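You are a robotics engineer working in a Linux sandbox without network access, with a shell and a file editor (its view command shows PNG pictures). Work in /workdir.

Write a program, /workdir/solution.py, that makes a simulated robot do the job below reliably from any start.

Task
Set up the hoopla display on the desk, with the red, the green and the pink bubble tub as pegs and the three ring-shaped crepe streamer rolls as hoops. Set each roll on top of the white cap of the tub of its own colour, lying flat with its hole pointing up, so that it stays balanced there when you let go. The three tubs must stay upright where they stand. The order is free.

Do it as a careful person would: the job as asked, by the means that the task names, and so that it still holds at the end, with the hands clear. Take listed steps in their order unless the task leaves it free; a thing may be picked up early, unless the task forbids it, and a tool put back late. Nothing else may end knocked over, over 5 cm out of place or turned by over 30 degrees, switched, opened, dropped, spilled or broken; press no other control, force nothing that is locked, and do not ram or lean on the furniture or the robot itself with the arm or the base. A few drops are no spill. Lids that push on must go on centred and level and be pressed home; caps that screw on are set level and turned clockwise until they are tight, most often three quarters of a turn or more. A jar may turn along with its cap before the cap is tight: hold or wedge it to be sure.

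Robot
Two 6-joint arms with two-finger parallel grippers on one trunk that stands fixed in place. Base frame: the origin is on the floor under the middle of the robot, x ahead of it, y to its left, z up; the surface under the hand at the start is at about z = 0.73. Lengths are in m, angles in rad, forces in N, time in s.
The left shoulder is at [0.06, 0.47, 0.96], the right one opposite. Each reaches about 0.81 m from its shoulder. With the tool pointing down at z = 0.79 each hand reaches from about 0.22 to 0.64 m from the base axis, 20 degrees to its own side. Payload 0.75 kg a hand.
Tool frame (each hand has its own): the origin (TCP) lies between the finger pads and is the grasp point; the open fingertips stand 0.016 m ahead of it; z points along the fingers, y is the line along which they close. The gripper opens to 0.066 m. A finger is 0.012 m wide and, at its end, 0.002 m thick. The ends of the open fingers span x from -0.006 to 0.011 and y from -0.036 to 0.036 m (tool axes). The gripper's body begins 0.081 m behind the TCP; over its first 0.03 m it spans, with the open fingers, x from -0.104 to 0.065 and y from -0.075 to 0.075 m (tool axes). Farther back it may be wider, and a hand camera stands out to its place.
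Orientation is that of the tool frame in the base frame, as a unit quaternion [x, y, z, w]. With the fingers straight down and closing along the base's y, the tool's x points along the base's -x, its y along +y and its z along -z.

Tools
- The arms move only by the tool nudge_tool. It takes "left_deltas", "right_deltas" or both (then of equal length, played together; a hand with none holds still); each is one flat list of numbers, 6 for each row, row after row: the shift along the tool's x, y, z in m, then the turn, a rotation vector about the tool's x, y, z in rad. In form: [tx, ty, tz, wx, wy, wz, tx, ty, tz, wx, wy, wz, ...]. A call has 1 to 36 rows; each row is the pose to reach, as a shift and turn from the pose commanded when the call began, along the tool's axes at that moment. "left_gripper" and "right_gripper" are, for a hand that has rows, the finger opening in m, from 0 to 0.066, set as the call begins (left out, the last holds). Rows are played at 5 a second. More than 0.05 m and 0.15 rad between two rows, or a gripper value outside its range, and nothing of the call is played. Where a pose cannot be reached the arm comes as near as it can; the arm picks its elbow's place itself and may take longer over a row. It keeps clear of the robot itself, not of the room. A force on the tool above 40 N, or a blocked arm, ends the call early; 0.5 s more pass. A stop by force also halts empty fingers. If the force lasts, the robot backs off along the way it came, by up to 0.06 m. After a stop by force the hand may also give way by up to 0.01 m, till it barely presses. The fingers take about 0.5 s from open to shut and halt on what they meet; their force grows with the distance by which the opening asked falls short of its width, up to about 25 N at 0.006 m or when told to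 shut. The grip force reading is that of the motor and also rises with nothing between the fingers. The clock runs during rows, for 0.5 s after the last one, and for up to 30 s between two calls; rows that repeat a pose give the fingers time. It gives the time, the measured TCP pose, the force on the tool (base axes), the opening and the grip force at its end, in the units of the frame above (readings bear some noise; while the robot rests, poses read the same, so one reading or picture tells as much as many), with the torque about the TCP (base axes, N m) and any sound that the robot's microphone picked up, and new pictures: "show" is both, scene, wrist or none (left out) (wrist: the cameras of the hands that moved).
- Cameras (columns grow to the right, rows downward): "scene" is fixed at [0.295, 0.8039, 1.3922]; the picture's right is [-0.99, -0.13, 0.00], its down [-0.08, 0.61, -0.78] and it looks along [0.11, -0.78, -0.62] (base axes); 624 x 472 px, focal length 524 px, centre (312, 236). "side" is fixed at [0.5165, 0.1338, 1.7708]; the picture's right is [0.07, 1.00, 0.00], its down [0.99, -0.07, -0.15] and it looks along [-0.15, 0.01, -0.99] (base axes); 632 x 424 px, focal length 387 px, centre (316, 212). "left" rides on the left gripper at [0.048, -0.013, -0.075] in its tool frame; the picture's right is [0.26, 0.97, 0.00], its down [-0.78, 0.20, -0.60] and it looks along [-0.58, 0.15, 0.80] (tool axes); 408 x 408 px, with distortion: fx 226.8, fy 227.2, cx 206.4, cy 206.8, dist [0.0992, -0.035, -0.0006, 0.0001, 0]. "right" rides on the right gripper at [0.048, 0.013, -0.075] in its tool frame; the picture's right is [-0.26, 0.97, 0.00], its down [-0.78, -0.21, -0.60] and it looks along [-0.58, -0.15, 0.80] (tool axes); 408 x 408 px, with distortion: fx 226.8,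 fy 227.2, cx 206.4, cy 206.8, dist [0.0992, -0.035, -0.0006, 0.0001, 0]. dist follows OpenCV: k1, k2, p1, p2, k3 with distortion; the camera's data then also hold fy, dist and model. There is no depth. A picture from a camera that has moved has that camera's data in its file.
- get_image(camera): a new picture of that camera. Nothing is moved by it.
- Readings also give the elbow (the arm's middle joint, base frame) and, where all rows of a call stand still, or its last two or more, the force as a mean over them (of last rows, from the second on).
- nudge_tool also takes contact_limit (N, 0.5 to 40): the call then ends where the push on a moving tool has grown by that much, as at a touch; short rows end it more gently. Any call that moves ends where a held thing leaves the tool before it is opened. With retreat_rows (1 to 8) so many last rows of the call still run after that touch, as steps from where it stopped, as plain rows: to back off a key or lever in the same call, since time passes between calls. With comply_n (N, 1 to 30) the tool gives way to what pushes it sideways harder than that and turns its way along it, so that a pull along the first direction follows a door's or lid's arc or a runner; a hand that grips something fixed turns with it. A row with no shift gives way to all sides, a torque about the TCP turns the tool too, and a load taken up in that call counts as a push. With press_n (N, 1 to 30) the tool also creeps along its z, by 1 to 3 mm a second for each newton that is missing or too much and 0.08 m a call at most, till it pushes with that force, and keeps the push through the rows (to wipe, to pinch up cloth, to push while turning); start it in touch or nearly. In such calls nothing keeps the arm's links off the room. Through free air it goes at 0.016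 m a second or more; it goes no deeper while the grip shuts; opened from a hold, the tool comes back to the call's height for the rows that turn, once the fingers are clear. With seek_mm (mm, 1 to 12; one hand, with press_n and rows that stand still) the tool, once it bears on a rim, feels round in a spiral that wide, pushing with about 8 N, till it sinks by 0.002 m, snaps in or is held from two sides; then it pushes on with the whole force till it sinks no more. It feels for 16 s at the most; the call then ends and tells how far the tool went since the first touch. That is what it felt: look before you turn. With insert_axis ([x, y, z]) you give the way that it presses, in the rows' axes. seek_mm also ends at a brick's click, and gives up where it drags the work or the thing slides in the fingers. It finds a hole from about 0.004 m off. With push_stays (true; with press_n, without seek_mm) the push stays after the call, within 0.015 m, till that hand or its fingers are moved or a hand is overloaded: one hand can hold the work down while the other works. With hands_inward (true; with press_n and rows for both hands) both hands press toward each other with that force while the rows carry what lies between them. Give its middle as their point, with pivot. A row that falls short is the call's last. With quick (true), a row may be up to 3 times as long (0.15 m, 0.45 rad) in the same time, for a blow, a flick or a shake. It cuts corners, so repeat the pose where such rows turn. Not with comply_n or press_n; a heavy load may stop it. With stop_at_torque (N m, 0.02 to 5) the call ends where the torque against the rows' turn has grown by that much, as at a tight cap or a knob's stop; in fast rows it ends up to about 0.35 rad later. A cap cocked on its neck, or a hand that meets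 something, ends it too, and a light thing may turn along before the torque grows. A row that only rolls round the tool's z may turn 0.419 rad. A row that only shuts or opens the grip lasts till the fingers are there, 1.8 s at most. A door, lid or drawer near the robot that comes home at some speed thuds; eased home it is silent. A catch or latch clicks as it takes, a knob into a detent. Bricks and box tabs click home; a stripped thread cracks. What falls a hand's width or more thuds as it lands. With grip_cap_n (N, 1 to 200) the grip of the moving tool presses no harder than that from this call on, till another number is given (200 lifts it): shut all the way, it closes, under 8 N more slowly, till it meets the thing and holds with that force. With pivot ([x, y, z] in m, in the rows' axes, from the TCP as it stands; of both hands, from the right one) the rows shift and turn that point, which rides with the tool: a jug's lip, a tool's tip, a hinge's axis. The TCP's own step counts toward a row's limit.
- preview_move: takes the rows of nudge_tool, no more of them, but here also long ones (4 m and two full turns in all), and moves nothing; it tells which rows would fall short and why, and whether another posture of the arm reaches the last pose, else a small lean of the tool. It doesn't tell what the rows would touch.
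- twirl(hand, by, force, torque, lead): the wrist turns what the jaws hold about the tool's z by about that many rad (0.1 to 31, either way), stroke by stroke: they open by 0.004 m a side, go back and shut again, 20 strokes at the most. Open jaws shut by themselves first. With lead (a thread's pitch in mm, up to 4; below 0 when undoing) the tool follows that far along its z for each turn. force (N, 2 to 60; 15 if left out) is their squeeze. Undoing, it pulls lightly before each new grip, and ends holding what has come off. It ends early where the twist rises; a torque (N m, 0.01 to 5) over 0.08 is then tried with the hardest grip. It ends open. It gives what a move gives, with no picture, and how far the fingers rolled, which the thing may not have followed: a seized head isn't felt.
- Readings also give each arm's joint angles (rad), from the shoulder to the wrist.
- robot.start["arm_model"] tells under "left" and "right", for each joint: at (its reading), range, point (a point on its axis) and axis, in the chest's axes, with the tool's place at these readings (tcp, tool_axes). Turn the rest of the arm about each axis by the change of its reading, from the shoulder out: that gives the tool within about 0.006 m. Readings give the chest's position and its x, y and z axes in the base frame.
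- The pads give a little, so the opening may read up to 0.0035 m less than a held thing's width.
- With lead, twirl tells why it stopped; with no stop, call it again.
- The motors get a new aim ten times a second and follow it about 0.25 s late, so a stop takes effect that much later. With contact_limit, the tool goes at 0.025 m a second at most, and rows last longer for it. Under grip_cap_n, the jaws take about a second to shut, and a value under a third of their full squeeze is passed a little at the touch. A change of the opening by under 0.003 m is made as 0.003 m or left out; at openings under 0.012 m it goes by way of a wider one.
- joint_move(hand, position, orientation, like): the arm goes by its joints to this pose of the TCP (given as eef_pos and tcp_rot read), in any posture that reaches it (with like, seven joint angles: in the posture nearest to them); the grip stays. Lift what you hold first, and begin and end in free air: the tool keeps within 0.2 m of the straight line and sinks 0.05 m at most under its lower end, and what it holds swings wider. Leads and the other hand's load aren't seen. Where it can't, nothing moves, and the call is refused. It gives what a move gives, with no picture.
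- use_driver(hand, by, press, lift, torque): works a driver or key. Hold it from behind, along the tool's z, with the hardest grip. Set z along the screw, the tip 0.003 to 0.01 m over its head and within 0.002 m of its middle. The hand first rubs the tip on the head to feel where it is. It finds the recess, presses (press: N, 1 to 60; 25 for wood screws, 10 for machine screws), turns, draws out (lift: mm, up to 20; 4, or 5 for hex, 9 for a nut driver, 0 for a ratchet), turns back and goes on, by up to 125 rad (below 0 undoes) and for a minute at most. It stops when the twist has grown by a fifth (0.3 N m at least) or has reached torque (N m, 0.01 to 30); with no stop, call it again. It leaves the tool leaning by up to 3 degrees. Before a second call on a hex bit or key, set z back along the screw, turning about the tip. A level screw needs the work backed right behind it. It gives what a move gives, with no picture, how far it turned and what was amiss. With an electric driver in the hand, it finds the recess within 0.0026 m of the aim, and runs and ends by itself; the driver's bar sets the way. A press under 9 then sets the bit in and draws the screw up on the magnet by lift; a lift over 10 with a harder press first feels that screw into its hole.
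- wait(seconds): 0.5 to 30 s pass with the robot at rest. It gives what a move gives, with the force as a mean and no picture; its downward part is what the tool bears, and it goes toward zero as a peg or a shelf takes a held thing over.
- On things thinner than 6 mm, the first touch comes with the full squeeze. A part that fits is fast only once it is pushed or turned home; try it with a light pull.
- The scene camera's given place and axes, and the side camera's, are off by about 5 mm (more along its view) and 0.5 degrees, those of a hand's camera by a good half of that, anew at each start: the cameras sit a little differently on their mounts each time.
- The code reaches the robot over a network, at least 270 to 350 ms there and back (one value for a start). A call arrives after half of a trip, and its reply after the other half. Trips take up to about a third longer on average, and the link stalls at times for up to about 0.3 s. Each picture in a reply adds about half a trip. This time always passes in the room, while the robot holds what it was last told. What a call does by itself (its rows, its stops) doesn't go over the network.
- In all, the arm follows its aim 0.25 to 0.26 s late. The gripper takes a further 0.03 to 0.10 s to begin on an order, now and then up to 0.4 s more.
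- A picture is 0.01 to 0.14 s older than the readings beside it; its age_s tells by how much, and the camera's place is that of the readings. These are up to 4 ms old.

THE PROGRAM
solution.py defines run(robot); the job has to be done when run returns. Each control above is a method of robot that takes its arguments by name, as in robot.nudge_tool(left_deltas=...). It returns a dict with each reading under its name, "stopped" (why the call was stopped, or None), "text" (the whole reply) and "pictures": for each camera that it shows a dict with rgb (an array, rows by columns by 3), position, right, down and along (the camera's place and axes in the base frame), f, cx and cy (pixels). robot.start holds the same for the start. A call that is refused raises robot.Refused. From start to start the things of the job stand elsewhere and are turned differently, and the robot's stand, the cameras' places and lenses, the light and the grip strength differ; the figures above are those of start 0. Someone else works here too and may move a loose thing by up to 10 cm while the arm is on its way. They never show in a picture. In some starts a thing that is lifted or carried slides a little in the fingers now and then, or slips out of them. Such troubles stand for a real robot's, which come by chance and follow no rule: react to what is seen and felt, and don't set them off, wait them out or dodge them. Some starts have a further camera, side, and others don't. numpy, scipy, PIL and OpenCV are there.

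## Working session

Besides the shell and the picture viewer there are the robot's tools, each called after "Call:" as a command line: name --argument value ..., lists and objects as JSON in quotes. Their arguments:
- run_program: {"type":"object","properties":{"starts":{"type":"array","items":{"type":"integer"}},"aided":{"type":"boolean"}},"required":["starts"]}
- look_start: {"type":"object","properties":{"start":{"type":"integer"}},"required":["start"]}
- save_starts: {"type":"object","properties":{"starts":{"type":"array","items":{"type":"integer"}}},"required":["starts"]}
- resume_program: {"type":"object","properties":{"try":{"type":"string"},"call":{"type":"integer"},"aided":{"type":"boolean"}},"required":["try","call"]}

Start 0 reads:
time: 0.0
left_eef_pos: [0.3377, 0.2474, 1.0834]
left_tcp_rot: [0.0, 1.0, 0.003, -0.003]
left_wrist_force: [0.0, 0.1, 0.3]
left_ft_torque: [-0.02, -0.04, 0.0]
left_opening: 0.0661
left_grasp_force: 0.1
left_joint angles: [0.677, -0.003, 0.0, 1.496, -0.002, 1.658, 0.675]
left_elbow: [0.1061, 0.4329, 1.26]
right_eef_pos: [0.3467, -0.0713, 0.9619]
right_tcp_rot: [-0.001, 1.0, -0.005, -0.004]
right_wrist_force: [0.2, -0.5, 0.6]
right_ft_torque: [-0.05, 0.06, -0.02]
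right_opening: 0.0661
right_grasp_force: 0.1
right_joint angles: [0.948, 0.497, 0.0, 1.185, 0.0, 1.473, 0.946]
right_elbow: [0.174, -0.311, 1.1951]
chest position: [-0.0002, 0.0002, 0.9601]
chest axes: [[1.0, 0.0, 0.0], [0.0, 1.0, 0.0], [0.0, 0.0, 1.0]]
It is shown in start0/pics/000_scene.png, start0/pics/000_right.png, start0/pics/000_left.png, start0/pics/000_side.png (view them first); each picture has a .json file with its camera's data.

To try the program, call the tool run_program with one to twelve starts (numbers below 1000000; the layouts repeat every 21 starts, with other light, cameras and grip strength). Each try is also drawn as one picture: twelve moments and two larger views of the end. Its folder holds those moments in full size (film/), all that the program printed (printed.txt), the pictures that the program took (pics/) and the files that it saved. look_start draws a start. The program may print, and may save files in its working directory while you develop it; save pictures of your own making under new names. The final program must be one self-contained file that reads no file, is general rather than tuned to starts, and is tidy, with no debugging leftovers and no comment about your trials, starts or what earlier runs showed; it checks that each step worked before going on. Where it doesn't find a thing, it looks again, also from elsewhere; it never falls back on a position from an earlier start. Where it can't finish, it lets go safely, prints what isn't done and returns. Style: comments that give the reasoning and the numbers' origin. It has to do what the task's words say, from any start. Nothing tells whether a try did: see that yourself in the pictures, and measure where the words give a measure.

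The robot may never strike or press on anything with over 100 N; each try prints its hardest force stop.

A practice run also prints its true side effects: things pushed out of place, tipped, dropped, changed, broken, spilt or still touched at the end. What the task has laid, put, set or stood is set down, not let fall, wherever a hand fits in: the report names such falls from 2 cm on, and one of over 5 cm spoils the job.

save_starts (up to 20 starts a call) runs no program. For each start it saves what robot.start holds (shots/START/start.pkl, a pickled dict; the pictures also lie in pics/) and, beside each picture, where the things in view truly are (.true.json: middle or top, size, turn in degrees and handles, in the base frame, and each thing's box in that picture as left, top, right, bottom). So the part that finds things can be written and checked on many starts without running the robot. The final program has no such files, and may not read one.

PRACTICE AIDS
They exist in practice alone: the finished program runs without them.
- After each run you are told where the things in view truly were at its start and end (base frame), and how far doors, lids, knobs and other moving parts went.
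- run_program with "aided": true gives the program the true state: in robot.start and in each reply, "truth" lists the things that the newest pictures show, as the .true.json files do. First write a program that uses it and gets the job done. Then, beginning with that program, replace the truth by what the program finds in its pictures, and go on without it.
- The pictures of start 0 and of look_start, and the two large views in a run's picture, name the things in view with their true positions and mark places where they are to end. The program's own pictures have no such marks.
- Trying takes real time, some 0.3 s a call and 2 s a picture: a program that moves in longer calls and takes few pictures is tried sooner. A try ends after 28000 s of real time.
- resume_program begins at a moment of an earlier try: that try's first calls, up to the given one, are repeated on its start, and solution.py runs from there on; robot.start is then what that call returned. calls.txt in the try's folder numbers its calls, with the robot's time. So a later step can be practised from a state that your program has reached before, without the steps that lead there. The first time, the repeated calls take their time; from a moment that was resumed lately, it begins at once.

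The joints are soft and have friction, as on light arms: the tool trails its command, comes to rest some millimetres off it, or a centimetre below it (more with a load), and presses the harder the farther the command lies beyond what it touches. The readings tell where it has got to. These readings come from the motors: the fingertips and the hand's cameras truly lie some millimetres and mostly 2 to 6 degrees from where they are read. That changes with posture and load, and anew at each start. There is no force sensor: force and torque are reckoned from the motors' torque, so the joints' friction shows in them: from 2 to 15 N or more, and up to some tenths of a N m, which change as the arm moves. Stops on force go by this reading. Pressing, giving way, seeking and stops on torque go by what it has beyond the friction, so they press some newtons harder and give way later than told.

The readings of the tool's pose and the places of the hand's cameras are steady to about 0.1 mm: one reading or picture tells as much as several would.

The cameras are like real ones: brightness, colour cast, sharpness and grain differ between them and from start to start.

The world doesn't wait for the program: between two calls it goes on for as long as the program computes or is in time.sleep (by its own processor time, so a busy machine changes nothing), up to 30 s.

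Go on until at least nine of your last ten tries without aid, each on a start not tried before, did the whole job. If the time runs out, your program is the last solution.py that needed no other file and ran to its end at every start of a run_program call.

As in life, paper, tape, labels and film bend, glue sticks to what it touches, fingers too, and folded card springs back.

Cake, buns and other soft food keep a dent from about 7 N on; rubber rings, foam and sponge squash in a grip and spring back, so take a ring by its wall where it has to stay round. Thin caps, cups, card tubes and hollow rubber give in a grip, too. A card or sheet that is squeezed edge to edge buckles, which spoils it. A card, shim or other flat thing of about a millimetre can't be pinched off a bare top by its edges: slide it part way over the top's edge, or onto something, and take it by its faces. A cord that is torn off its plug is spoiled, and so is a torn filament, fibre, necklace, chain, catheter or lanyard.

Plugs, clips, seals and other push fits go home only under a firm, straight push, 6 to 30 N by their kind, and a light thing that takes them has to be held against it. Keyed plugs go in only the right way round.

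```bash
cd /workdir; ls -laR . | head -50; cat start0/pics/*.json; nproc; python3 -V
```

```text
.:
total 16
drwxr-xr-x  4 agent agent 4096 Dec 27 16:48 .
drwxr-xr-x 22 root  root  4096 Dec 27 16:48 ..
drwxr-xr-x  2 agent agent 4096 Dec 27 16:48 pics
drwxr-xr-x  3 agent agent 4096 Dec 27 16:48 start0

./pics:
total 8
drwxr-xr-x 2 agent agent 4096 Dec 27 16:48 .
drwxr-xr-x 4 agent agent 4096 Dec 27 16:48 ..

./start0:
total 12
drwxr-xr-x 3 agent agent 4096 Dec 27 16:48 .
drwxr-xr-x 4 agent agent 4096 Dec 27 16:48 ..
drwxr-xr-x 2 agent agent 4096 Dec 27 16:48 pics

./start0/pics:
total 1352
drwxr-xr-x 2 agent agent   4096 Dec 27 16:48 .
drwxr-xr-x 3 agent agent   4096 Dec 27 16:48 ..
-rw-r--r-- 1 agent agent    275 Jan  1  1970 000_left.json
-rw-r--r-- 1 agent agent 225919 Jan  1  1970 000_left.png
-rw-r--r-- 1 agent agent    277 Jan  1  1970 000_right.json
-rw-r--r-- 1 agent agent 235654 Jan  1  1970 000_right.png
-rw-r--r-- 1 agent agent    198 Jan  1  1970 000_scene.json
-rw-r--r-- 1 agent agent 472597 Jan  1  1970 000_scene.png
-rw-r--r-- 1 agent agent    197 Jan  1  1970 000_side.json
-rw-r--r-- 1 agent agent 414270 Jan  1  1970 000_side.png
{"position": [0.2894, 0.2334, 1.1584], "right": [-0.2545, 0.967, 0.0087], "down": [0.7797, 0.1998, 0.5934], "along": [0.5721, 0.1578, -0.8048], "f": 226.8, "cx": 206.4, "cy": 206.8, "fy": 227.2, "dist": [0.0992, -0.035, -0.0006, 0.0001, 0], "model": "radial", "age_s": 0.038}{"position": [0.299, -0.0579, 1.0369], "right": [0.2559, 0.9666, -0.0127], "down": [0.7801, -0.1987, 0.5932], "along": [0.5709, -0.1617, -0.805], "f": 226.8, "cx": 206.4, "cy": 206.8, "fy": 227.2, "dist": [0.0992, -0.035, -0.0006, 0.0001, 0], "model": "radial", "age_s": 0.021}{"position": [0.295, 0.8039, 1.3922], "right": [-0.9909, -0.1348, 0.0], "down": [-0.0835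, 0.6139, -0.7849], "along": [0.1058, -0.7778, -0.6196], "f": 524.4, "cx": 312.0, "cy": 236.0, "age_s": 0.084}{"position": [0.5165, 0.1338, 1.7708], "right": [0.0742, 0.9972, 0.0], "down": [0.9856, -0.0733, -0.1521], "along": [-0.1517, 0.0113, -0.9884], "f": 387.2, "cx": 316.0, "cy": 212.0, "age_s": 0.067}2
Python 3.13.15
```

View /workdir/start0/pics/000_scene.png

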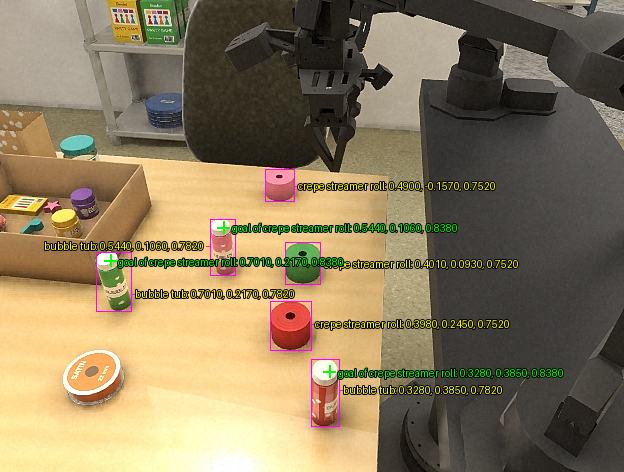

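View /workdir/start0/pics/000_right.png

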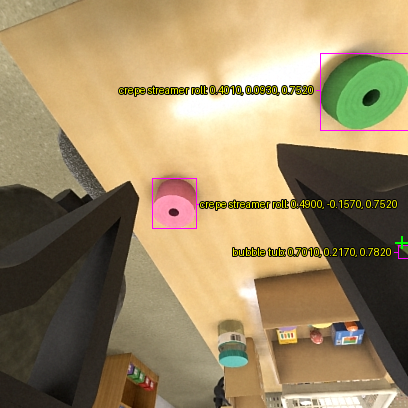

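View /workdir/start0/pics/000_left.png

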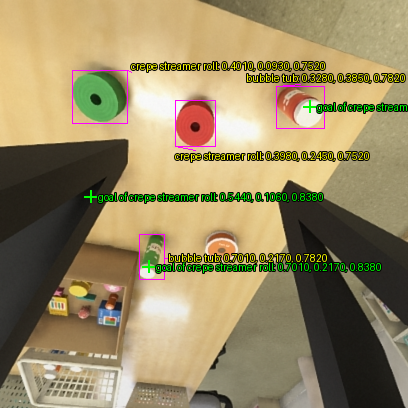

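View /workdir/start0/pics/000_side.png

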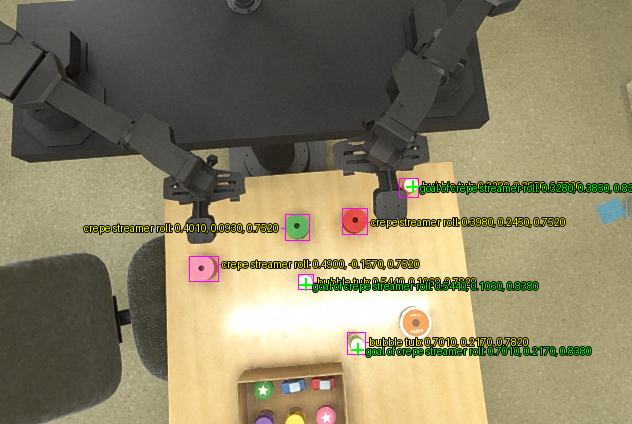

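Call:
save_starts --starts '[0,1,2,3,4,5,6,7,8,9,10,11,12,13,14,15,16,17,18,19]'

```text
shots/0: start.pkl, pics/000_scene.true.json, pics/000_right.true.json, pics/000_left.true.json, pics/000_side.true.json
shots/1: start.pkl, pics/000_scene.true.json, pics/000_right.true.json, pics/000_left.true.json, pics/000_side.true.json
shots/2: start.pkl, pics/000_scene.true.json, pics/000_right.true.json, pics/000_left.true.json, pics/000_side.true.json
shots/3: start.pkl, pics/000_scene.true.json, pics/000_right.true.json, pics/000_left.true.json, pics/000_side.true.json
shots/4: start.pkl, pics/000_scene.true.json, pics/000_right.true.json, pics/000_left.true.json, pics/000_side.true.json
shots/5: start.pkl, pics/000_scene.true.json, pics/000_right.true.json, pics/000_left.true.json, pics/000_side.true.json
shots/6: start.pkl, pics/000_scene.true.json, pics/000_right.true.json, pics/000_left.true.json, pics/000_side.true.json
shots/7: start.pkl, pics/000_scene.true.json, pics/000_right.true.json, pics/000_left.true.json, pics/000_side.true.json
shots/8: start.pkl, pics/000_scene.true.json, pics/000_right.true.json, pics/000_left.true.json, pics/000_side.true.json
shots/9: start.pkl, pics/000_scene.true.json, pics/000_right.true.json, pics/000_left.true.json, pics/000_side.true.json
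shots/10: start.pkl, pics/000_scene.true.json, pics/000_right.true.json, pics/000_left.true.json, pics/000_side.true.json
shots/11: start.pkl, pics/000_scene.true.json, pics/000_right.true.json, pics/000_left.true.json, pics/000_side.true.json
shots/12: start.pkl, pics/000_scene.true.json, pics/000_right.true.json, pics/000_left.true.json, pics/000_side.true.json
shots/13: start.pkl, pics/000_scene.true.json, pics/000_right.true.json, pics/000_left.true.json, pics/000_side.true.json
shots/14: start.pkl, pics/000_scene.true.json, pics/000_right.true.json, pics/000_left.true.json, pics/000_side.true.json
shots/15: start.pkl, pics/000_scene.true.json, pics/000_right.true.json, pics/000_left.true.json, pics/000_side.true.json
shots/16: start.pkl, pics/000_scene.true.json, pics/000_right.true.json, pics/000_left.true.json, pics/000_side.true.json
shots/17: start.pkl, pics/000_scene.true.json, pics/000_right.true.json, pics/000_left.true.json, pics/000_side.true.json
shots/18: start.pkl, pics/000_scene.true.json, pics/000_right.true.json, pics/000_left.true.json, pics/000_side.true.json
shots/19: start.pkl, pics/000_scene.true.json, pics/000_right.true.json, pics/000_left.true.json, pics/000_side.true.json
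```

```bash
cd /workdir; ls -R shots | head -40
```

```text
shots:
0
1
10
11
12
13
14
15
16
17
18
19
2
3
4
5
6
7
8
9

shots/0:
pics
start.pkl

shots/0/pics:
000_left.json
000_left.png
000_left.true.json
000_right.json
000_right.png
000_right.true.json
000_scene.json
000_scene.png
000_scene.true.json
000_side.json
000_side.png
000_side.true.json
```

```bash
cd /workdir; cat shots/0/pics/000_scene.true.json; echo; python3 -c "
import pickle
d=pickle.load(open('shots/0/start.pkl','rb'))
for k,v in d.items():
    if k=='pictures':
        for c,p in v.items(): print(c,{a:(b if a!='rgb' else b.shape) for a,b in p.items()})
    else: print(k,':',v)
"
```

```text
{"time_s": 0.0, "things": [{"name": "crepe streamer roll", "centre": [0.398, 0.245, 0.752], "size": [0.064, 0.061, 0.044], "yaw": 22.0, "tilt": 0, "foot_top_z": [0.73, 0.774], "box": [270, 301, 311, 350]}, {"name": "bubble tub", "centre": [0.328, 0.385, 0.782], "size": [0.036, 0.034, 0.105], "yaw": -93.0, "tilt": 0, "foot_top_z": [0.73, 0.835], "box": [311, 359, 339, 426]}, {"name": "crepe streamer roll", "centre": [0.401, 0.093, 0.752], "size": [0.064, 0.061, 0.044], "yaw": 45.0, "tilt": 0, "foot_top_z": [0.73, 0.774], "box": [285, 242, 320, 284]}, {"name": "bubble tub", "centre": [0.701, 0.217, 0.782], "size": [0.036, 0.034, 0.105], "yaw": -141.0, "tilt": 0, "foot_top_z": [0.73, 0.835], "box": [96, 252, 131, 311]}, {"name": "crepe streamer roll", "centre": [0.49, -0.157, 0.752], "size": [0.064, 0.061, 0.044], "yaw": -45.0, "tilt": 0, "foot_top_z": [0.73, 0.774], "box": [265, 169, 294, 201]}, {"name": "bubble tub", "centre": [0.544, 0.106, 0.782], "size": [0.036, 0.034, 0.105], "yaw": -176.0, "tilt": 0, "foot_top_z": [0.73, 0.835], "box": [210, 219, 235, 275]}]}
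stopped : None
text : time: 0.0
left_eef_pos: [0.3377, 0.2474, 1.0834]
left_tcp_rot: [0.0, 1.0, 0.003, -0.003]
left_wrist_force: [0.0, 0.1, 0.3]
left_ft_torque: [-0.02, -0.04, 0.0]
left_opening: 0.0661
left_grasp_force: 0.1
left_joint angles: [0.677, -0.003, 0.0, 1.496, -0.002, 1.658, 0.675]
left_elbow: [0.1061, 0.4329, 1.26]
right_eef_pos: [0.3467, -0.0713, 0.9619]
right_tcp_rot: [-0.001, 1.0, -0.005, -0.004]
right_wrist_force: [0.2, -0.5, 0.6]
right_ft_torque: [-0.05, 0.06, -0.02]
right_opening: 0.0661
right_grasp_force: 0.1
right_joint angles: [0.948, 0.497, 0.0, 1.185, 0.0, 1.473, 0.946]
right_elbow: [0.174, -0.311, 1.1951]
chest position: [-0.0002, 0.0002, 0.9601]
chest axes: [[1.0, 0.0, 0.0], [0.0, 1.0, 0.0], [0.0, 0.0, 1.0]]
time : 0.0
left_eef_pos : [0.3377, 0.2474, 1.0834]
left_tcp_rot : [0.0, 1.0, 0.003, -0.003]
left_wrist_force : [0.0, 0.1, 0.3]
left_ft_torque : [-0.02, -0.04, 0.0]
left_opening : 0.0661
left_grasp_force : 0.1
left_joint angles : [0.677, -0.003, 0.0, 1.496, -0.002, 1.658, 0.675]
left_elbow : [0.1061, 0.4329, 1.26]
right_eef_pos : [0.3467, -0.0713, 0.9619]
right_tcp_rot : [-0.001, 1.0, -0.005, -0.004]
right_wrist_force : [0.2, -0.5, 0.6]
right_ft_torque : [-0.05, 0.06, -0.02]
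right_opening : 0.0661
right_grasp_force : 0.1
right_joint angles : [0.948, 0.497, 0.0, 1.185, 0.0, 1.473, 0.946]
right_elbow : [0.174, -0.311, 1.1951]
chest position : [-0.0002, 0.0002, 0.9601]
chest axes : [[1.0, 0.0, 0.0], [0.0, 1.0, 0.0], [0.0, 0.0, 1.0]]
scene {'position': array([0.295 , 0.8039, 1.3922]), 'right': array([-0.9909, -0.1348,  0.    ]), 'down': array([-0.0835,  0.6139, -0.7849]), 'along': array([ 0.1058, -0.7778, -0.6196]), 'f': 524.4, 'cx': 312.0, 'cy': 236.0, 'age_s': 0.084, 'rgb': (472, 624, 3)}
right {'position': array([ 0.299 , -0.0579,  1.0369]), 'right': array([ 0.2559,  0.9666, -0.0127]), 'down': array([ 0.7801, -0.1987,  0.5932]), 'along': array([ 0.5709, -0.1617, -0.805 ]), 'f': 226.8, 'cx': 206.4, 'cy': 206.8, 'fy': 227.2, 'dist': array([ 0.0992, -0.035 , -0.0006,  0.0001,  0.    ]), 'model': 'radial', 'age_s': 0.021, 'rgb': (408, 408, 3)}
left {'position': array([0.2894, 0.2334, 1.1584]), 'right': array([-0.2545,  0.967 ,  0.0087]), 'down': array([0.7797, 0.1998, 0.5934]), 'along': array([ 0.5721,  0.1578, -0.8048]), 'f': 226.8, 'cx': 206.4, 'cy': 206.8, 'fy': 227.2, 'dist': array([ 0.0992, -0.035 , -0.0006,  0.0001,  0.    ]), 'model': 'radial', 'age_s': 0.038, 'rgb': (408, 408, 3)}
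side {'position': array([0.5165, 0.1338, 1.7708]), 'right': array([0.0742, 0.9972, 0.    ]), 'down': array([ 0.9856, -0.0733, -0.1521]), 'along': array([-0.1517,  0.0113, -0.9884]), 'f': 387.2, 'cx': 316.0, 'cy': 212.0, 'age_s': 0.067, 'rgb': (424, 632, 3)}
arm_model : {'left': {'at': [0.67649, -0.00279, 0.0, 1.49662, -0.00122, 1.65771, 0.67492], 'range': [[-3.05433, 3.05433], [-1.81514, 1.22173], [0.0, 0.0], [0.03491, 3.10669], [-3.05433, 3.05433], [-1.8326, 2.19911], [-3.05433, 3.05433]], 'point': [[0.06, 0.47, -0.048], [0.06, 0.47, 0.0], [0.06, 0.47, 0.0], [0.1058, 0.4333, 0.3002], [0.2613, 0.3084, 0.3156], [0.339, 0.246, 0.3233], [0.3383, 0.2467, 0.2185]], 'axis': [[0.0, 0.0, -1.0], [0.6261, 0.7798, 0.0], [0.0, 0.0, 0.0], [0.6261, 0.7798, 0.0], [-0.7775, 0.6242, -0.077], [0.626, 0.7798, 0.0013], [0.0069, -0.0071, 1.0]], 'slides': [False, False, False, False, False, False, False], 'tcp': [0.3377, 0.2474, 0.1235], 'tool_axes': [[-1.0, 0.0006, 0.0061], [0.0006, 1.0, 0.0071], [-0.0061, 0.0071, -1.0]]}, 'right': {'at': [0.94771, 0.49794, 0.0, 1.18455, -0.00017, 1.47288, 0.94579], 'range': [[-3.05433, 3.05433], [-1.81514, 1.22173], [0.0, 0.0], [0.03491, 3.10669], [-3.05433, 3.05433], [-1.8326, 2.19911], [-3.05433, 3.05433]], 'point': [[0.06, -0.47, -0.0481], [0.06, -0.47, 0.0], [0.06, -0.47, 0.0], [0.1741, -0.3112, 0.2351], [0.2901, -0.1498, 0.2128], [0.3481, -0.069, 0.2017], [0.3473, -0.0702, 0.097]], 'axis': [[0.0, 0.0, 1.0], [-0.8121, 0.5835, 0.0], [0.0, 0.0, 0.0], [-0.8121, 0.5835, 0.0], [0.5799, 0.807, -0.1115], [-0.8121, 0.5835, -0.0001], [-0.0079, -0.0112, -0.9999]], 'slides': [False, False, False, False, False, False, False], 'tcp': [0.3466, -0.0713, 0.002], 'tool_axes': [[-1.0, -0.0012, 0.0072], [-0.0012, 0.9999, -0.0112], [-0.0071, -0.0112, -0.9999]]}}
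```

Call:
save_starts --starts '[20]'

```text
shots/20: start.pkl, pics/000_scene.true.json, pics/000_right.true.json, pics/000_left.true.json, pics/000_side.true.json
```

```bash
cd /workdir; python3 -c "
import pickle,json,glob,numpy as np
for s in range(21):
    d=pickle.load(open(f'shots/{s}/start.pkl','rb'))
    th={}
    for f in glob.glob(f'shots/{s}/pics/*.true.json'):
        for t in json.load(open(f))['things']:
            th[(t['name'],tuple(t['centre']))]=t
    print(s,list(d['pictures']),d['left_eef_pos'],d['right_eef_pos'],d['chest position'])
    p=d['pictures']['scene']; print('   scene',p['position'],p['along'],p['f'],p['rgb'].shape)
    p=d['pictures']['left']; print('   left',p['f'],p['rgb'].shape,p.get('dist'))
    for k in sorted(th): t=th[k]; print('    ',t['name'],t['centre'],t['size'],t['tilt'],t['foot_top_z'])
"
python3 -c "
from PIL import Image
for g in range(3):
    im=Image.new('RGB',(624*3,472*3))
    for i in range(9):
        s=g*9+i
        if s>20: break
        im.paste(Image.open(f'shots/{s}/pics/000_scene.png').resize((624,472)),((i%3)*624,(i//3)*472))
    im.save(f'm_scene{g}.png')
"
```

```text
0 ['scene', 'right', 'left', 'side'] [0.3377, 0.2474, 1.0834] [0.3467, -0.0713, 0.9619] [-0.0002, 0.0002, 0.9601]
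   scene [0.295  0.8039 1.3922] [ 0.1058 -0.7778 -0.6196] 524.4 (472, 624, 3)
   left 226.8 (408, 408, 3) [ 0.0992 -0.035  -0.0006  0.0001  0.    ]
     bubble tub [0.328, 0.385, 0.782] [0.036, 0.034, 0.105] 0 [0.73, 0.835]
     bubble tub [0.544, 0.106, 0.782] [0.036, 0.034, 0.105] 0 [0.73, 0.835]
     bubble tub [0.701, 0.217, 0.782] [0.036, 0.034, 0.105] 0 [0.73, 0.835]
     crepe streamer roll [0.398, 0.245, 0.752] [0.064, 0.061, 0.044] 0 [0.73, 0.774]
     crepe streamer roll [0.401, 0.093, 0.752] [0.064, 0.061, 0.044] 0 [0.73, 0.774]
     crepe streamer roll [0.49, -0.157, 0.752] [0.064, 0.061, 0.044] 0 [0.73, 0.774]
1 ['scene', 'right', 'left', 'side'] [0.3317, 0.1237, 1.0228] [0.371, -0.1934, 0.9835] [-0.0, -0.0, 0.9601]
   scene [0.7312 0.9319 1.5329] [-0.3114 -0.77   -0.557 ] 648.4 (472, 624, 3)
   left 226.8 (408, 408, 3) [ 0.0992 -0.035  -0.0006  0.0001  0.    ]
     bubble tub [0.349, 0.094, 0.782] [0.036, 0.034, 0.105] 0 [0.73, 0.835]
     bubble tub [0.493, 0.051, 0.782] [0.036, 0.034, 0.105] 0 [0.73, 0.835]
     bubble tub [0.607, -0.135, 0.782] [0.036, 0.034, 0.105] 0 [0.73, 0.835]
     crepe streamer roll [0.371, -0.078, 0.752] [0.064, 0.061, 0.044] 0 [0.73, 0.774]
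     crepe streamer roll [0.415, 0.228, 0.752] [0.064, 0.061, 0.044] 0 [0.73, 0.774]
     crepe streamer roll [0.434, -0.159, 0.752] [0.064, 0.061, 0.044] 0 [0.73, 0.774]
     ribbon spool [0.554, 0.21, 0.743] [0.08, 0.08, 0.026] 0 [0.73, 0.756]
2 ['scene', 'right', 'left', 'side'] [0.341, 0.0968, 1.0397] [0.3787, -0.3317, 1.0438] [0.0, 0.0, 0.96]
   scene [0.8285 0.5863 1.8263] [-0.3544 -0.5335 -0.768 ] 648.4 (472, 624, 3)
   left 226.8 (408, 408, 3) [ 0.0992 -0.035  -0.0006  0.0001  0.    ]
     bubble tub [0.38, 0.117, 0.782] [0.036, 0.034, 0.105] 0 [0.73, 0.835]
     bubble tub [0.579, 0.008, 0.782] [0.036, 0.034, 0.105] 0 [0.73, 0.835]
     bubble tub [0.657, -0.327, 0.782] [0.036, 0.034, 0.105] 0 [0.73, 0.835]
     crepe streamer roll [0.454, -0.376, 0.752] [0.064, 0.061, 0.044] 0 [0.73, 0.774]
     crepe streamer roll [0.496, -0.188, 0.752] [0.064, 0.061, 0.044] 0 [0.73, 0.774]
     crepe streamer roll [0.517, 0.086, 0.752] [0.064, 0.061, 0.044] 0 [0.73, 0.774]
     ribbon spool [0.67, 0.134, 0.743] [0.08, 0.08, 0.026] 0 [0.73, 0.756]
3 ['scene', 'right', 'left', 'side'] [0.3399, 0.0992, 1.0162] [0.4219, -0.2625, 0.9859] [-0.0001, 0.0001, 0.9601]
   scene [-0.493  -0.5273  1.6615] [ 0.6578  0.435  -0.6149] 648.4 (472, 624, 3)
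   left 226.8 (408, 408, 3) [ 0.0992 -0.035  -0.0006  0.0001  0.    ]
     bubble tub [0.295, -0.002, 0.782] [0.036, 0.034, 0.105] 0 [0.73, 0.835]
     bubble tub [0.408, -0.086, 0.782] [0.036, 0.034, 0.105] 0 [0.73, 0.835]
     bubble tub [0.483, -0.177, 0.782] [0.036, 0.034, 0.105] 0 [0.73, 0.835]
     crepe streamer roll [0.299, 0.155, 0.752] [0.064, 0.061, 0.044] 0 [0.73, 0.774]
     crepe streamer roll [0.33, -0.087, 0.752] [0.064, 0.061, 0.044] 0 [0.73, 0.774]
     crepe streamer roll [0.412, -0.293, 0.752] [0.064, 0.061, 0.044] 0 [0.73, 0.774]
     ribbon spool [0.543, 0.16, 0.743] [0.08, 0.08, 0.026] 0 [0.73, 0.756]
     yoyo [0.8, -0.27, 0.747] [0.046, 0.044, 0.026] 0 [0.734, 0.76]
4 ['scene', 'right', 'left', 'side'] [0.3187, 0.1551, 1.0557] [0.3694, -0.1953, 1.0163] [-0.0001, -0.0002, 0.9599]
   scene [0.4739 0.5092 1.5508] [-0.1066 -0.5759 -0.8105] 571.2 (472, 624, 3)
   left 226.8 (408, 408, 3) [ 0.0992 -0.035  -0.0006  0.0001  0.    ]
     bubble tub [0.434, 0.167, 0.782] [0.036, 0.034, 0.105] 0 [0.73, 0.835]
     bubble tub [0.481, 0.012, 0.782] [0.036, 0.034, 0.105] 0 [0.73, 0.835]
     bubble tub [0.612, -0.141, 0.782] [0.036, 0.034, 0.105] 0 [0.73, 0.835]
     crepe streamer roll [0.361, -0.004, 0.752] [0.064, 0.061, 0.044] 0 [0.73, 0.774]
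     crepe streamer roll [0.525, 0.221, 0.752] [0.064, 0.061, 0.044] 0 [0.73, 0.774]
     crepe streamer roll [0.542, -0.218, 0.752] [0.064, 0.061, 0.044] 0 [0.73, 0.774]
5 ['scene', 'right', 'left', 'side'] [0.3567, 0.2189, 1.0268] [0.3349, -0.1148, 1.0148] [0.0, 0.0001, 0.9601]
   scene [ 0.8703 -0.4148  1.3524] [-0.6098  0.55   -0.5707] 566.8 (472, 624, 3)
   left 226.8 (408, 408, 3) [ 0.0992 -0.035  -0.0006  0.0001  0.    ]
     bubble tub [0.318, 0.212, 0.782] [0.036, 0.034, 0.105] 0 [0.73, 0.835]
     bubble tub [0.54, 0.076, 0.782] [0.036, 0.034, 0.105] 0 [0.73, 0.835]
     bubble tub [0.577, -0.04, 0.782] [0.036, 0.034, 0.105] 0 [0.73, 0.835]
     crepe streamer roll [0.33, 0.109, 0.752] [0.064, 0.061, 0.044] 0 [0.73, 0.774]
     crepe streamer roll [0.407, -0.193, 0.752] [0.064, 0.061, 0.044] 0 [0.73, 0.774]
     crepe streamer roll [0.468, -0.004, 0.752] [0.064, 0.061, 0.044] 0 [0.73, 0.774]
     ribbon spool [0.575, 0.21, 0.743] [0.08, 0.08, 0.026] 0 [0.73, 0.756]
6 ['scene', 'right', 'left', 'side'] [0.3732, 0.6559, 1.0512] [0.3175, -0.2729, 1.0877] [-0.0, -0.0001, 0.9601]
   scene [0.5621 0.792  1.7323] [-0.1356 -0.6882 -0.7128] 648.4 (472, 624, 3)
   left 226.8 (408, 408, 3) [ 0.0992 -0.035  -0.0006  0.0001  0.    ]
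     bubble tub [0.486, -0.11, 0.782] [0.036, 0.034, 0.105] 0 [0.73, 0.835]
     bubble tub [0.521, -0.05, 0.782] [0.036, 0.034, 0.105] 0 [0.73, 0.835]
     bubble tub [0.641, -0.17, 0.782] [0.036, 0.034, 0.105] 0 [0.73, 0.835]
     crepe streamer roll [0.378, -0.052, 0.752] [0.064, 0.061, 0.044] 0 [0.73, 0.774]
     crepe streamer roll [0.591, -0.435, 0.752] [0.064, 0.061, 0.044] 0 [0.73, 0.774]
     crepe streamer roll [0.624, 0.119, 0.752] [0.064, 0.061, 0.044] 0 [0.73, 0.774]
7 ['scene', 'right', 'left', 'side'] [0.2824, 0.0661, 1.0646] [0.3275, -0.1354, 1.0028] [0.0, -0.0002, 0.9601]
   scene [0.3882 0.558  1.5111] [-0.0271 -0.6619 -0.7491] 590.1 (472, 624, 3)
   left 226.8 (408, 408, 3) [ 0.0992 -0.035  -0.0006  0.0001  0.    ]
     bubble tub [0.463, 0.031, 0.782] [0.036, 0.034, 0.105] 0 [0.73, 0.835]
     bubble tub [0.527, -0.126, 0.782] [0.036, 0.034, 0.105] 0 [0.73, 0.835]
     bubble tub [0.65, -0.101, 0.782] [0.036, 0.034, 0.105] 0 [0.73, 0.835]
     crepe streamer roll [0.287, -0.165, 0.752] [0.064, 0.061, 0.044] 0 [0.73, 0.774]
     crepe streamer roll [0.388, 0.2, 0.752] [0.064, 0.061, 0.044] 0 [0.73, 0.774]
     crepe streamer roll [0.42, -0.051, 0.752] [0.064, 0.061, 0.044] 0 [0.73, 0.774]
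8 ['scene', 'right', 'left', 'side'] [0.3029, 0.1841, 1.0761] [0.3381, -0.104, 1.0158] [0.0001, 0.0001, 0.96]
   scene [0.8753 0.1713 1.5252] [-0.572  -0.2307 -0.7872] 490.2 (472, 624, 3)
   left 226.8 (408, 408, 3) [ 0.0992 -0.035  -0.0006  0.0001  0.    ]
     bubble tub [0.335, 0.069, 0.782] [0.036, 0.034, 0.105] 0 [0.73, 0.835]
     bubble tub [0.577, -0.158, 0.782] [0.036, 0.034, 0.105] 0 [0.73, 0.835]
     bubble tub [0.642, 0.152, 0.782] [0.036, 0.034, 0.105] 0 [0.73, 0.835]
     crepe streamer roll [0.323, -0.086, 0.752] [0.064, 0.061, 0.044] 0 [0.73, 0.774]
     crepe streamer roll [0.381, 0.204, 0.752] [0.064, 0.061, 0.044] 0 [0.73, 0.774]
     crepe streamer roll [0.522, 0.173, 0.752] [0.064, 0.061, 0.044] 0 [0.73, 0.774]
9 ['scene', 'right', 'left', 'side'] [0.4368, 0.2774, 0.9839] [0.3267, -0.1367, 0.9894] [-0.0001, 0.0, 0.9599]
   scene [ 0.9586 -0.3598  1.4424] [-0.5375  0.4785 -0.6943] 491.3 (472, 624, 3)
   left 226.8 (408, 408, 3) [ 0.0992 -0.035  -0.0006  0.0001  0.    ]
     bubble tub [0.489, 0.201, 0.782] [0.036, 0.034, 0.105] 0 [0.73, 0.835]
     bubble tub [0.523, -0.066, 0.782] [0.036, 0.034, 0.105] 0 [0.73, 0.835]
     bubble tub [0.61, -0.04, 0.782] [0.036, 0.034, 0.105] 0 [0.73, 0.835]
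     crepe streamer roll [0.377, 0.078, 0.752] [0.064, 0.061, 0.044] 0 [0.73, 0.774]
     crepe streamer roll [0.577, -0.248, 0.752] [0.064, 0.061, 0.044] 0 [0.73, 0.774]
     crepe streamer roll [0.589, 0.306, 0.752] [0.064, 0.061, 0.044] 0 [0.73, 0.774]
     ribbon spool [0.731, 0.26, 0.743] [0.08, 0.08, 0.026] 0 [0.73, 0.756]
10 ['scene', 'right', 'left', 'side'] [0.348, 0.0617, 0.9619] [0.3407, -0.3214, 1.0893] [0.0, -0.0001, 0.9599]
   scene [ 0.3779 -0.7911  1.3338] [ 0.0496  0.8424 -0.5366] 648.4 (472, 624, 3)
   left 226.8 (408, 408, 3) [ 0.0992 -0.035  -0.0006  0.0001  0.    ]
     bubble tub [0.384, -0.097, 0.782] [0.036, 0.034, 0.105] 0 [0.73, 0.835]
     bubble tub [0.596, -0.083, 0.782] [0.036, 0.034, 0.105] 0 [0.73, 0.835]
     bubble tub [0.601, -0.303, 0.782] [0.036, 0.034, 0.105] 0 [0.73, 0.835]
     crepe streamer roll [0.427, -0.238, 0.752] [0.064, 0.061, 0.044] 0 [0.73, 0.774]
     crepe streamer roll [0.478, 0.01, 0.752] [0.064, 0.061, 0.044] 0 [0.73, 0.774]
     crepe streamer roll [0.491, -0.137, 0.752] [0.064, 0.061, 0.044] 0 [0.73, 0.774]
     ribbon spool [0.72, 0.093, 0.743] [0.08, 0.08, 0.026] 0 [0.73, 0.756]
11 ['scene', 'right', 'left', 'side'] [0.3875, 0.1572, 0.962] [0.3337, -0.1175, 0.9992] [-0.0001, -0.0, 0.9599]
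   scene [0.8204 0.4815 1.3398] [-0.4976 -0.6595 -0.5635] 648.4 (472, 624, 3)
   left 226.8 (408, 408, 3) [ 0.0992 -0.035  -0.0006  0.0001  0.    ]
     bubble tub [0.374, 0.058, 0.782] [0.036, 0.034, 0.105] 0 [0.73, 0.835]
     bubble tub [0.581, 0.075, 0.782] [0.036, 0.034, 0.105] 0 [0.73, 0.835]
     bubble tub [0.617, -0.179, 0.782] [0.036, 0.034, 0.105] 0 [0.73, 0.835]
     crepe streamer roll [0.295, -0.012, 0.752] [0.064, 0.061, 0.044] 0 [0.73, 0.774]
     crepe streamer roll [0.363, -0.122, 0.752] [0.064, 0.061, 0.044] 0 [0.73, 0.774]
     crepe streamer roll [0.475, 0.11, 0.752] [0.064, 0.061, 0.044] 0 [0.73, 0.774]
     ribbon spool [0.623, 0.21, 0.743] [0.08, 0.08, 0.026] 0 [0.73, 0.756]
12 ['scene', 'right', 'left', 'side'] [0.354, 0.0035, 0.9608] [0.4765, -0.3429, 0.9861] [-0.0, 0.0, 0.9601]
   scene [ 1.1101 -0.0341  1.3793] [-0.8024 -0.1232 -0.5839] 648.4 (472, 624, 3)
   left 226.8 (408, 408, 3) [ 0.0992 -0.035  -0.0006  0.0001  0.    ]
     bubble tub [0.524, -0.102, 0.782] [0.036, 0.034, 0.105] 0 [0.73, 0.835]
     bubble tub [0.572, -0.196, 0.782] [0.036, 0.034, 0.105] 0 [0.73, 0.835]
     bubble tub [0.667, -0.303, 0.782] [0.036, 0.034, 0.105] 0 [0.73, 0.835]
     crepe streamer roll [0.342, -0.251, 0.752] [0.064, 0.061, 0.044] 0 [0.73, 0.774]
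     crepe streamer roll [0.484, -0.197, 0.752] [0.064, 0.061, 0.044] 0 [0.73, 0.774]
     crepe streamer roll [0.488, 0.082, 0.752] [0.064, 0.061, 0.044] 0 [0.73, 0.774]
     ribbon spool [0.67, 0.077, 0.743] [0.08, 0.08, 0.026] 0 [0.73, 0.756]
     toy car [0.8, -0.145, 0.746] [0.06, 0.03, 0.025] 0 [0.734, 0.759]
     yoyo [0.8, -0.22, 0.747] [0.046, 0.044, 0.026] 0 [0.734, 0.76]
13 ['scene', 'right', 'left', 'side'] [0.4088, 0.5644, 0.9683] [0.3017, -0.3718, 1.0736] [0.0001, 0.0, 0.96]
   scene [ 1.3261 -0.0092  1.8062] [-0.7276  0.0703 -0.6824] 648.4 (472, 624, 3)
   left 226.8 (408, 408, 3) [ 0.0992 -0.035  -0.0006  0.0001  0.    ]
     bubble tub [0.279, -0.158, 0.782] [0.036, 0.034, 0.105] 0 [0.73, 0.835]
     bubble tub [0.491, -0.265, 0.782] [0.036, 0.034, 0.105] 0 [0.73, 0.835]
     bubble tub [0.564, -0.276, 0.782] [0.036, 0.034, 0.105] 0 [0.73, 0.835]
     crepe streamer roll [0.333, -0.334, 0.752] [0.064, 0.061, 0.044] 0 [0.73, 0.774]
     crepe streamer roll [0.478, -0.349, 0.752] [0.064, 0.061, 0.044] 0 [0.73, 0.774]
     crepe streamer roll [0.565, -0.045, 0.752] [0.064, 0.061, 0.044] 0 [0.73, 0.774]
14 ['scene', 'right', 'left', 'side'] [0.3214, 0.1494, 1.0213] [0.345, -0.0794, 1.0362] [-0.0, 0.0001, 0.96]
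   scene [0.8469 0.5775 1.3669] [-0.5283 -0.6421 -0.5555] 583.4 (472, 624, 3)
   left 226.8 (408, 408, 3) [ 0.0992 -0.035  -0.0006  0.0001  0.    ]
     bubble tub [0.379, 0.253, 0.782] [0.036, 0.034, 0.105] 0 [0.73, 0.835]
     bubble tub [0.522, -0.019, 0.782] [0.036, 0.034, 0.105] 0 [0.73, 0.835]
     bubble tub [0.653, -0.131, 0.782] [0.036, 0.034, 0.105] 0 [0.73, 0.835]
     crepe streamer roll [0.374, 0.063, 0.752] [0.064, 0.061, 0.044] 0 [0.73, 0.774]
     crepe streamer roll [0.376, -0.061, 0.752] [0.064, 0.061, 0.044] 0 [0.73, 0.774]
     crepe streamer roll [0.491, 0.158, 0.752] [0.064, 0.061, 0.044] 0 [0.73, 0.774]
15 ['scene', 'right', 'left', 'side'] [0.3898, 0.2327, 0.9857] [0.3487, -0.0568, 0.9607] [0.0001, 0.0001, 0.9601]
   scene [ 0.811  -0.0648  1.5698] [-0.5084  0.2372 -0.8278] 587.1 (472, 624, 3)
   left 226.8 (408, 408, 3) [ 0.0992 -0.035  -0.0006  0.0001  0.    ]
     bubble tub [0.528, 0.169, 0.782] [0.036, 0.034, 0.105] 0 [0.73, 0.835]
     bubble tub [0.551, 0.064, 0.782] [0.036, 0.034, 0.105] 0 [0.73, 0.835]
     bubble tub [0.633, 0.136, 0.782] [0.036, 0.034, 0.105] 0 [0.73, 0.835]
     crepe streamer roll [0.38, 0.08, 0.752] [0.064, 0.061, 0.044] 0 [0.73, 0.774]
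     crepe streamer roll [0.389, -0.148, 0.752] [0.064, 0.061, 0.044] 0 [0.73, 0.774]
     crepe streamer roll [0.45, 0.359, 0.752] [0.064, 0.061, 0.044] 0 [0.73, 0.774]
     ribbon spool [0.67, 0.362, 0.743] [0.08, 0.08, 0.026] 0 [0.73, 0.756]
16 ['scene', 'right', 'left', 'side'] [0.3147, 0.1625, 1.0662] [0.3744, -0.1862, 0.9984] [0.0002, -0.0001, 0.96]
   scene [0.7543 0.276  1.425 ] [-0.6351 -0.3165 -0.7046] 607.3 (472, 624, 3)
   left 226.8 (408, 408, 3) [ 0.0992 -0.035  -0.0006  0.0001  0.    ]
     bubble tub [0.268, 0.226, 0.782] [0.036, 0.034, 0.105] 0 [0.73, 0.835]
     bubble tub [0.356, 0.035, 0.782] [0.036, 0.034, 0.105] 0 [0.73, 0.835]
     bubble tub [0.419, -0.127, 0.782] [0.036, 0.034, 0.105] 0 [0.73, 0.835]
     crepe streamer roll [0.303, -0.196, 0.752] [0.064, 0.061, 0.044] 0 [0.73, 0.774]
     crepe streamer roll [0.325, -0.083, 0.752] [0.064, 0.061, 0.044] 0 [0.73, 0.774]
     crepe streamer roll [0.391, 0.198, 0.752] [0.064, 0.061, 0.044] 0 [0.73, 0.774]
     ribbon spool [0.546, 0.21, 0.743] [0.08, 0.08, 0.026] 0 [0.73, 0.756]
17 ['scene', 'right', 'left', 'side'] [0.3788, 0.6452, 1.034] [0.3279, -0.2595, 1.087] [0.0, 0.0, 0.96]
   scene [0.907  0.3944 1.6638] [-0.6223 -0.2275 -0.749 ] 445.3 (472, 624, 3)
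   left 226.8 (408, 408, 3) [ 0.0992 -0.035  -0.0006  0.0001  0.    ]
     bubble tub [0.289, 0.074, 0.782] [0.036, 0.034, 0.105] 0 [0.73, 0.835]
     bubble tub [0.469, -0.269, 0.782] [0.036, 0.034, 0.105] 0 [0.73, 0.835]
     bubble tub [0.537, -0.056, 0.782] [0.036, 0.034, 0.105] 0 [0.73, 0.835]
     crepe streamer roll [0.298, -0.337, 0.752] [0.064, 0.061, 0.044] 0 [0.73, 0.774]
     crepe streamer roll [0.337, -0.07, 0.752] [0.064, 0.061, 0.044] 0 [0.73, 0.774]
     crepe streamer roll [0.535, 0.037, 0.752] [0.064, 0.061, 0.044] 0 [0.73, 0.774]
18 ['scene', 'right', 'left', 'side'] [0.3487, 0.2301, 0.993] [0.2837, -0.0615, 1.0726] [0.0001, -0.0001, 0.9599]
   scene [ 0.7174 -0.5528  1.4307] [-0.3223  0.6756 -0.663 ] 536.0 (472, 624, 3)
   left 226.8 (408, 408, 3) [ 0.0992 -0.035  -0.0006  0.0001  0.    ]
     bubble tub [0.493, 0.223, 0.782] [0.036, 0.034, 0.105] 0 [0.73, 0.835]
     bubble tub [0.563, -0.184, 0.782] [0.036, 0.034, 0.105] 0 [0.73, 0.835]
     bubble tub [0.663, 0.132, 0.782] [0.036, 0.034, 0.105] 0 [0.73, 0.835]
     crepe streamer roll [0.371, -0.249, 0.752] [0.064, 0.061, 0.044] 0 [0.73, 0.774]
     crepe streamer roll [0.474, 0.057, 0.752] [0.064, 0.061, 0.044] 0 [0.73, 0.774]
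     crepe streamer roll [0.566, 0.31, 0.752] [0.064, 0.061, 0.044] 0 [0.73, 0.774]
     ribbon spool [0.67, 0.275, 0.743] [0.08, 0.08, 0.026] 0 [0.73, 0.756]
19 ['scene', 'right', 'left', 'side'] [0.3525, 0.0276, 0.9607] [0.4445, -0.3483, 1.0349] [-0.0001, -0.0, 0.96]
   scene [ 0.9248 -0.5127  1.4575] [-0.5949  0.4286 -0.68  ] 470.6 (472, 624, 3)
   left 226.8 (408, 408, 3) [ 0.0992 -0.035  -0.0006  0.0001  0.    ]
     bubble tub [0.346, 0.074, 0.782] [0.036, 0.034, 0.105] 0 [0.73, 0.835]
     bubble tub [0.618, -0.156, 0.782] [0.036, 0.034, 0.105] 0 [0.73, 0.835]
     bubble tub [0.668, -0.309, 0.782] [0.036, 0.034, 0.105] 0 [0.73, 0.835]
     crepe streamer roll [0.409, -0.184, 0.752] [0.064, 0.061, 0.044] 0 [0.73, 0.774]
     crepe streamer roll [0.476, 0.026, 0.752] [0.064, 0.061, 0.044] 0 [0.73, 0.774]
     crepe streamer roll [0.55, -0.241, 0.752] [0.064, 0.061, 0.044] 0 [0.73, 0.774]
     ribbon spool [0.67, 0.12, 0.743] [0.08, 0.08, 0.026] 0 [0.73, 0.756]
20 ['scene', 'right', 'left', 'side'] [0.3496, 0.0547, 0.9606] [0.4543, -0.3502, 1.0218] [-0.0001, 0.0, 0.9599]
   scene [0.8905 0.3149 1.3483] [-0.6168 -0.543  -0.5698] 608.3 (472, 624, 3)
   left 226.8 (408, 408, 3) [ 0.0992 -0.035  -0.0006  0.0001  0.    ]
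     bubble tub [0.371, -0.015, 0.782] [0.036, 0.034, 0.105] 0 [0.73, 0.835]
     bubble tub [0.547, -0.389, 0.782] [0.036, 0.034, 0.105] 0 [0.73, 0.835]
     bubble tub [0.615, -0.102, 0.782] [0.036, 0.034, 0.105] 0 [0.73, 0.835]
     crepe streamer roll [0.397, -0.388, 0.752] [0.064, 0.061, 0.044] 0 [0.73, 0.774]
     crepe streamer roll [0.48, -0.178, 0.752] [0.064, 0.061, 0.044] 0 [0.73, 0.774]
     crepe streamer roll [0.509, 0.042, 0.752] [0.064, 0.061, 0.044] 0 [0.73, 0.774]
     ribbon spool [0.67, 0.088, 0.743] [0.08, 0.08, 0.026] 0 [0.73, 0.756]
```

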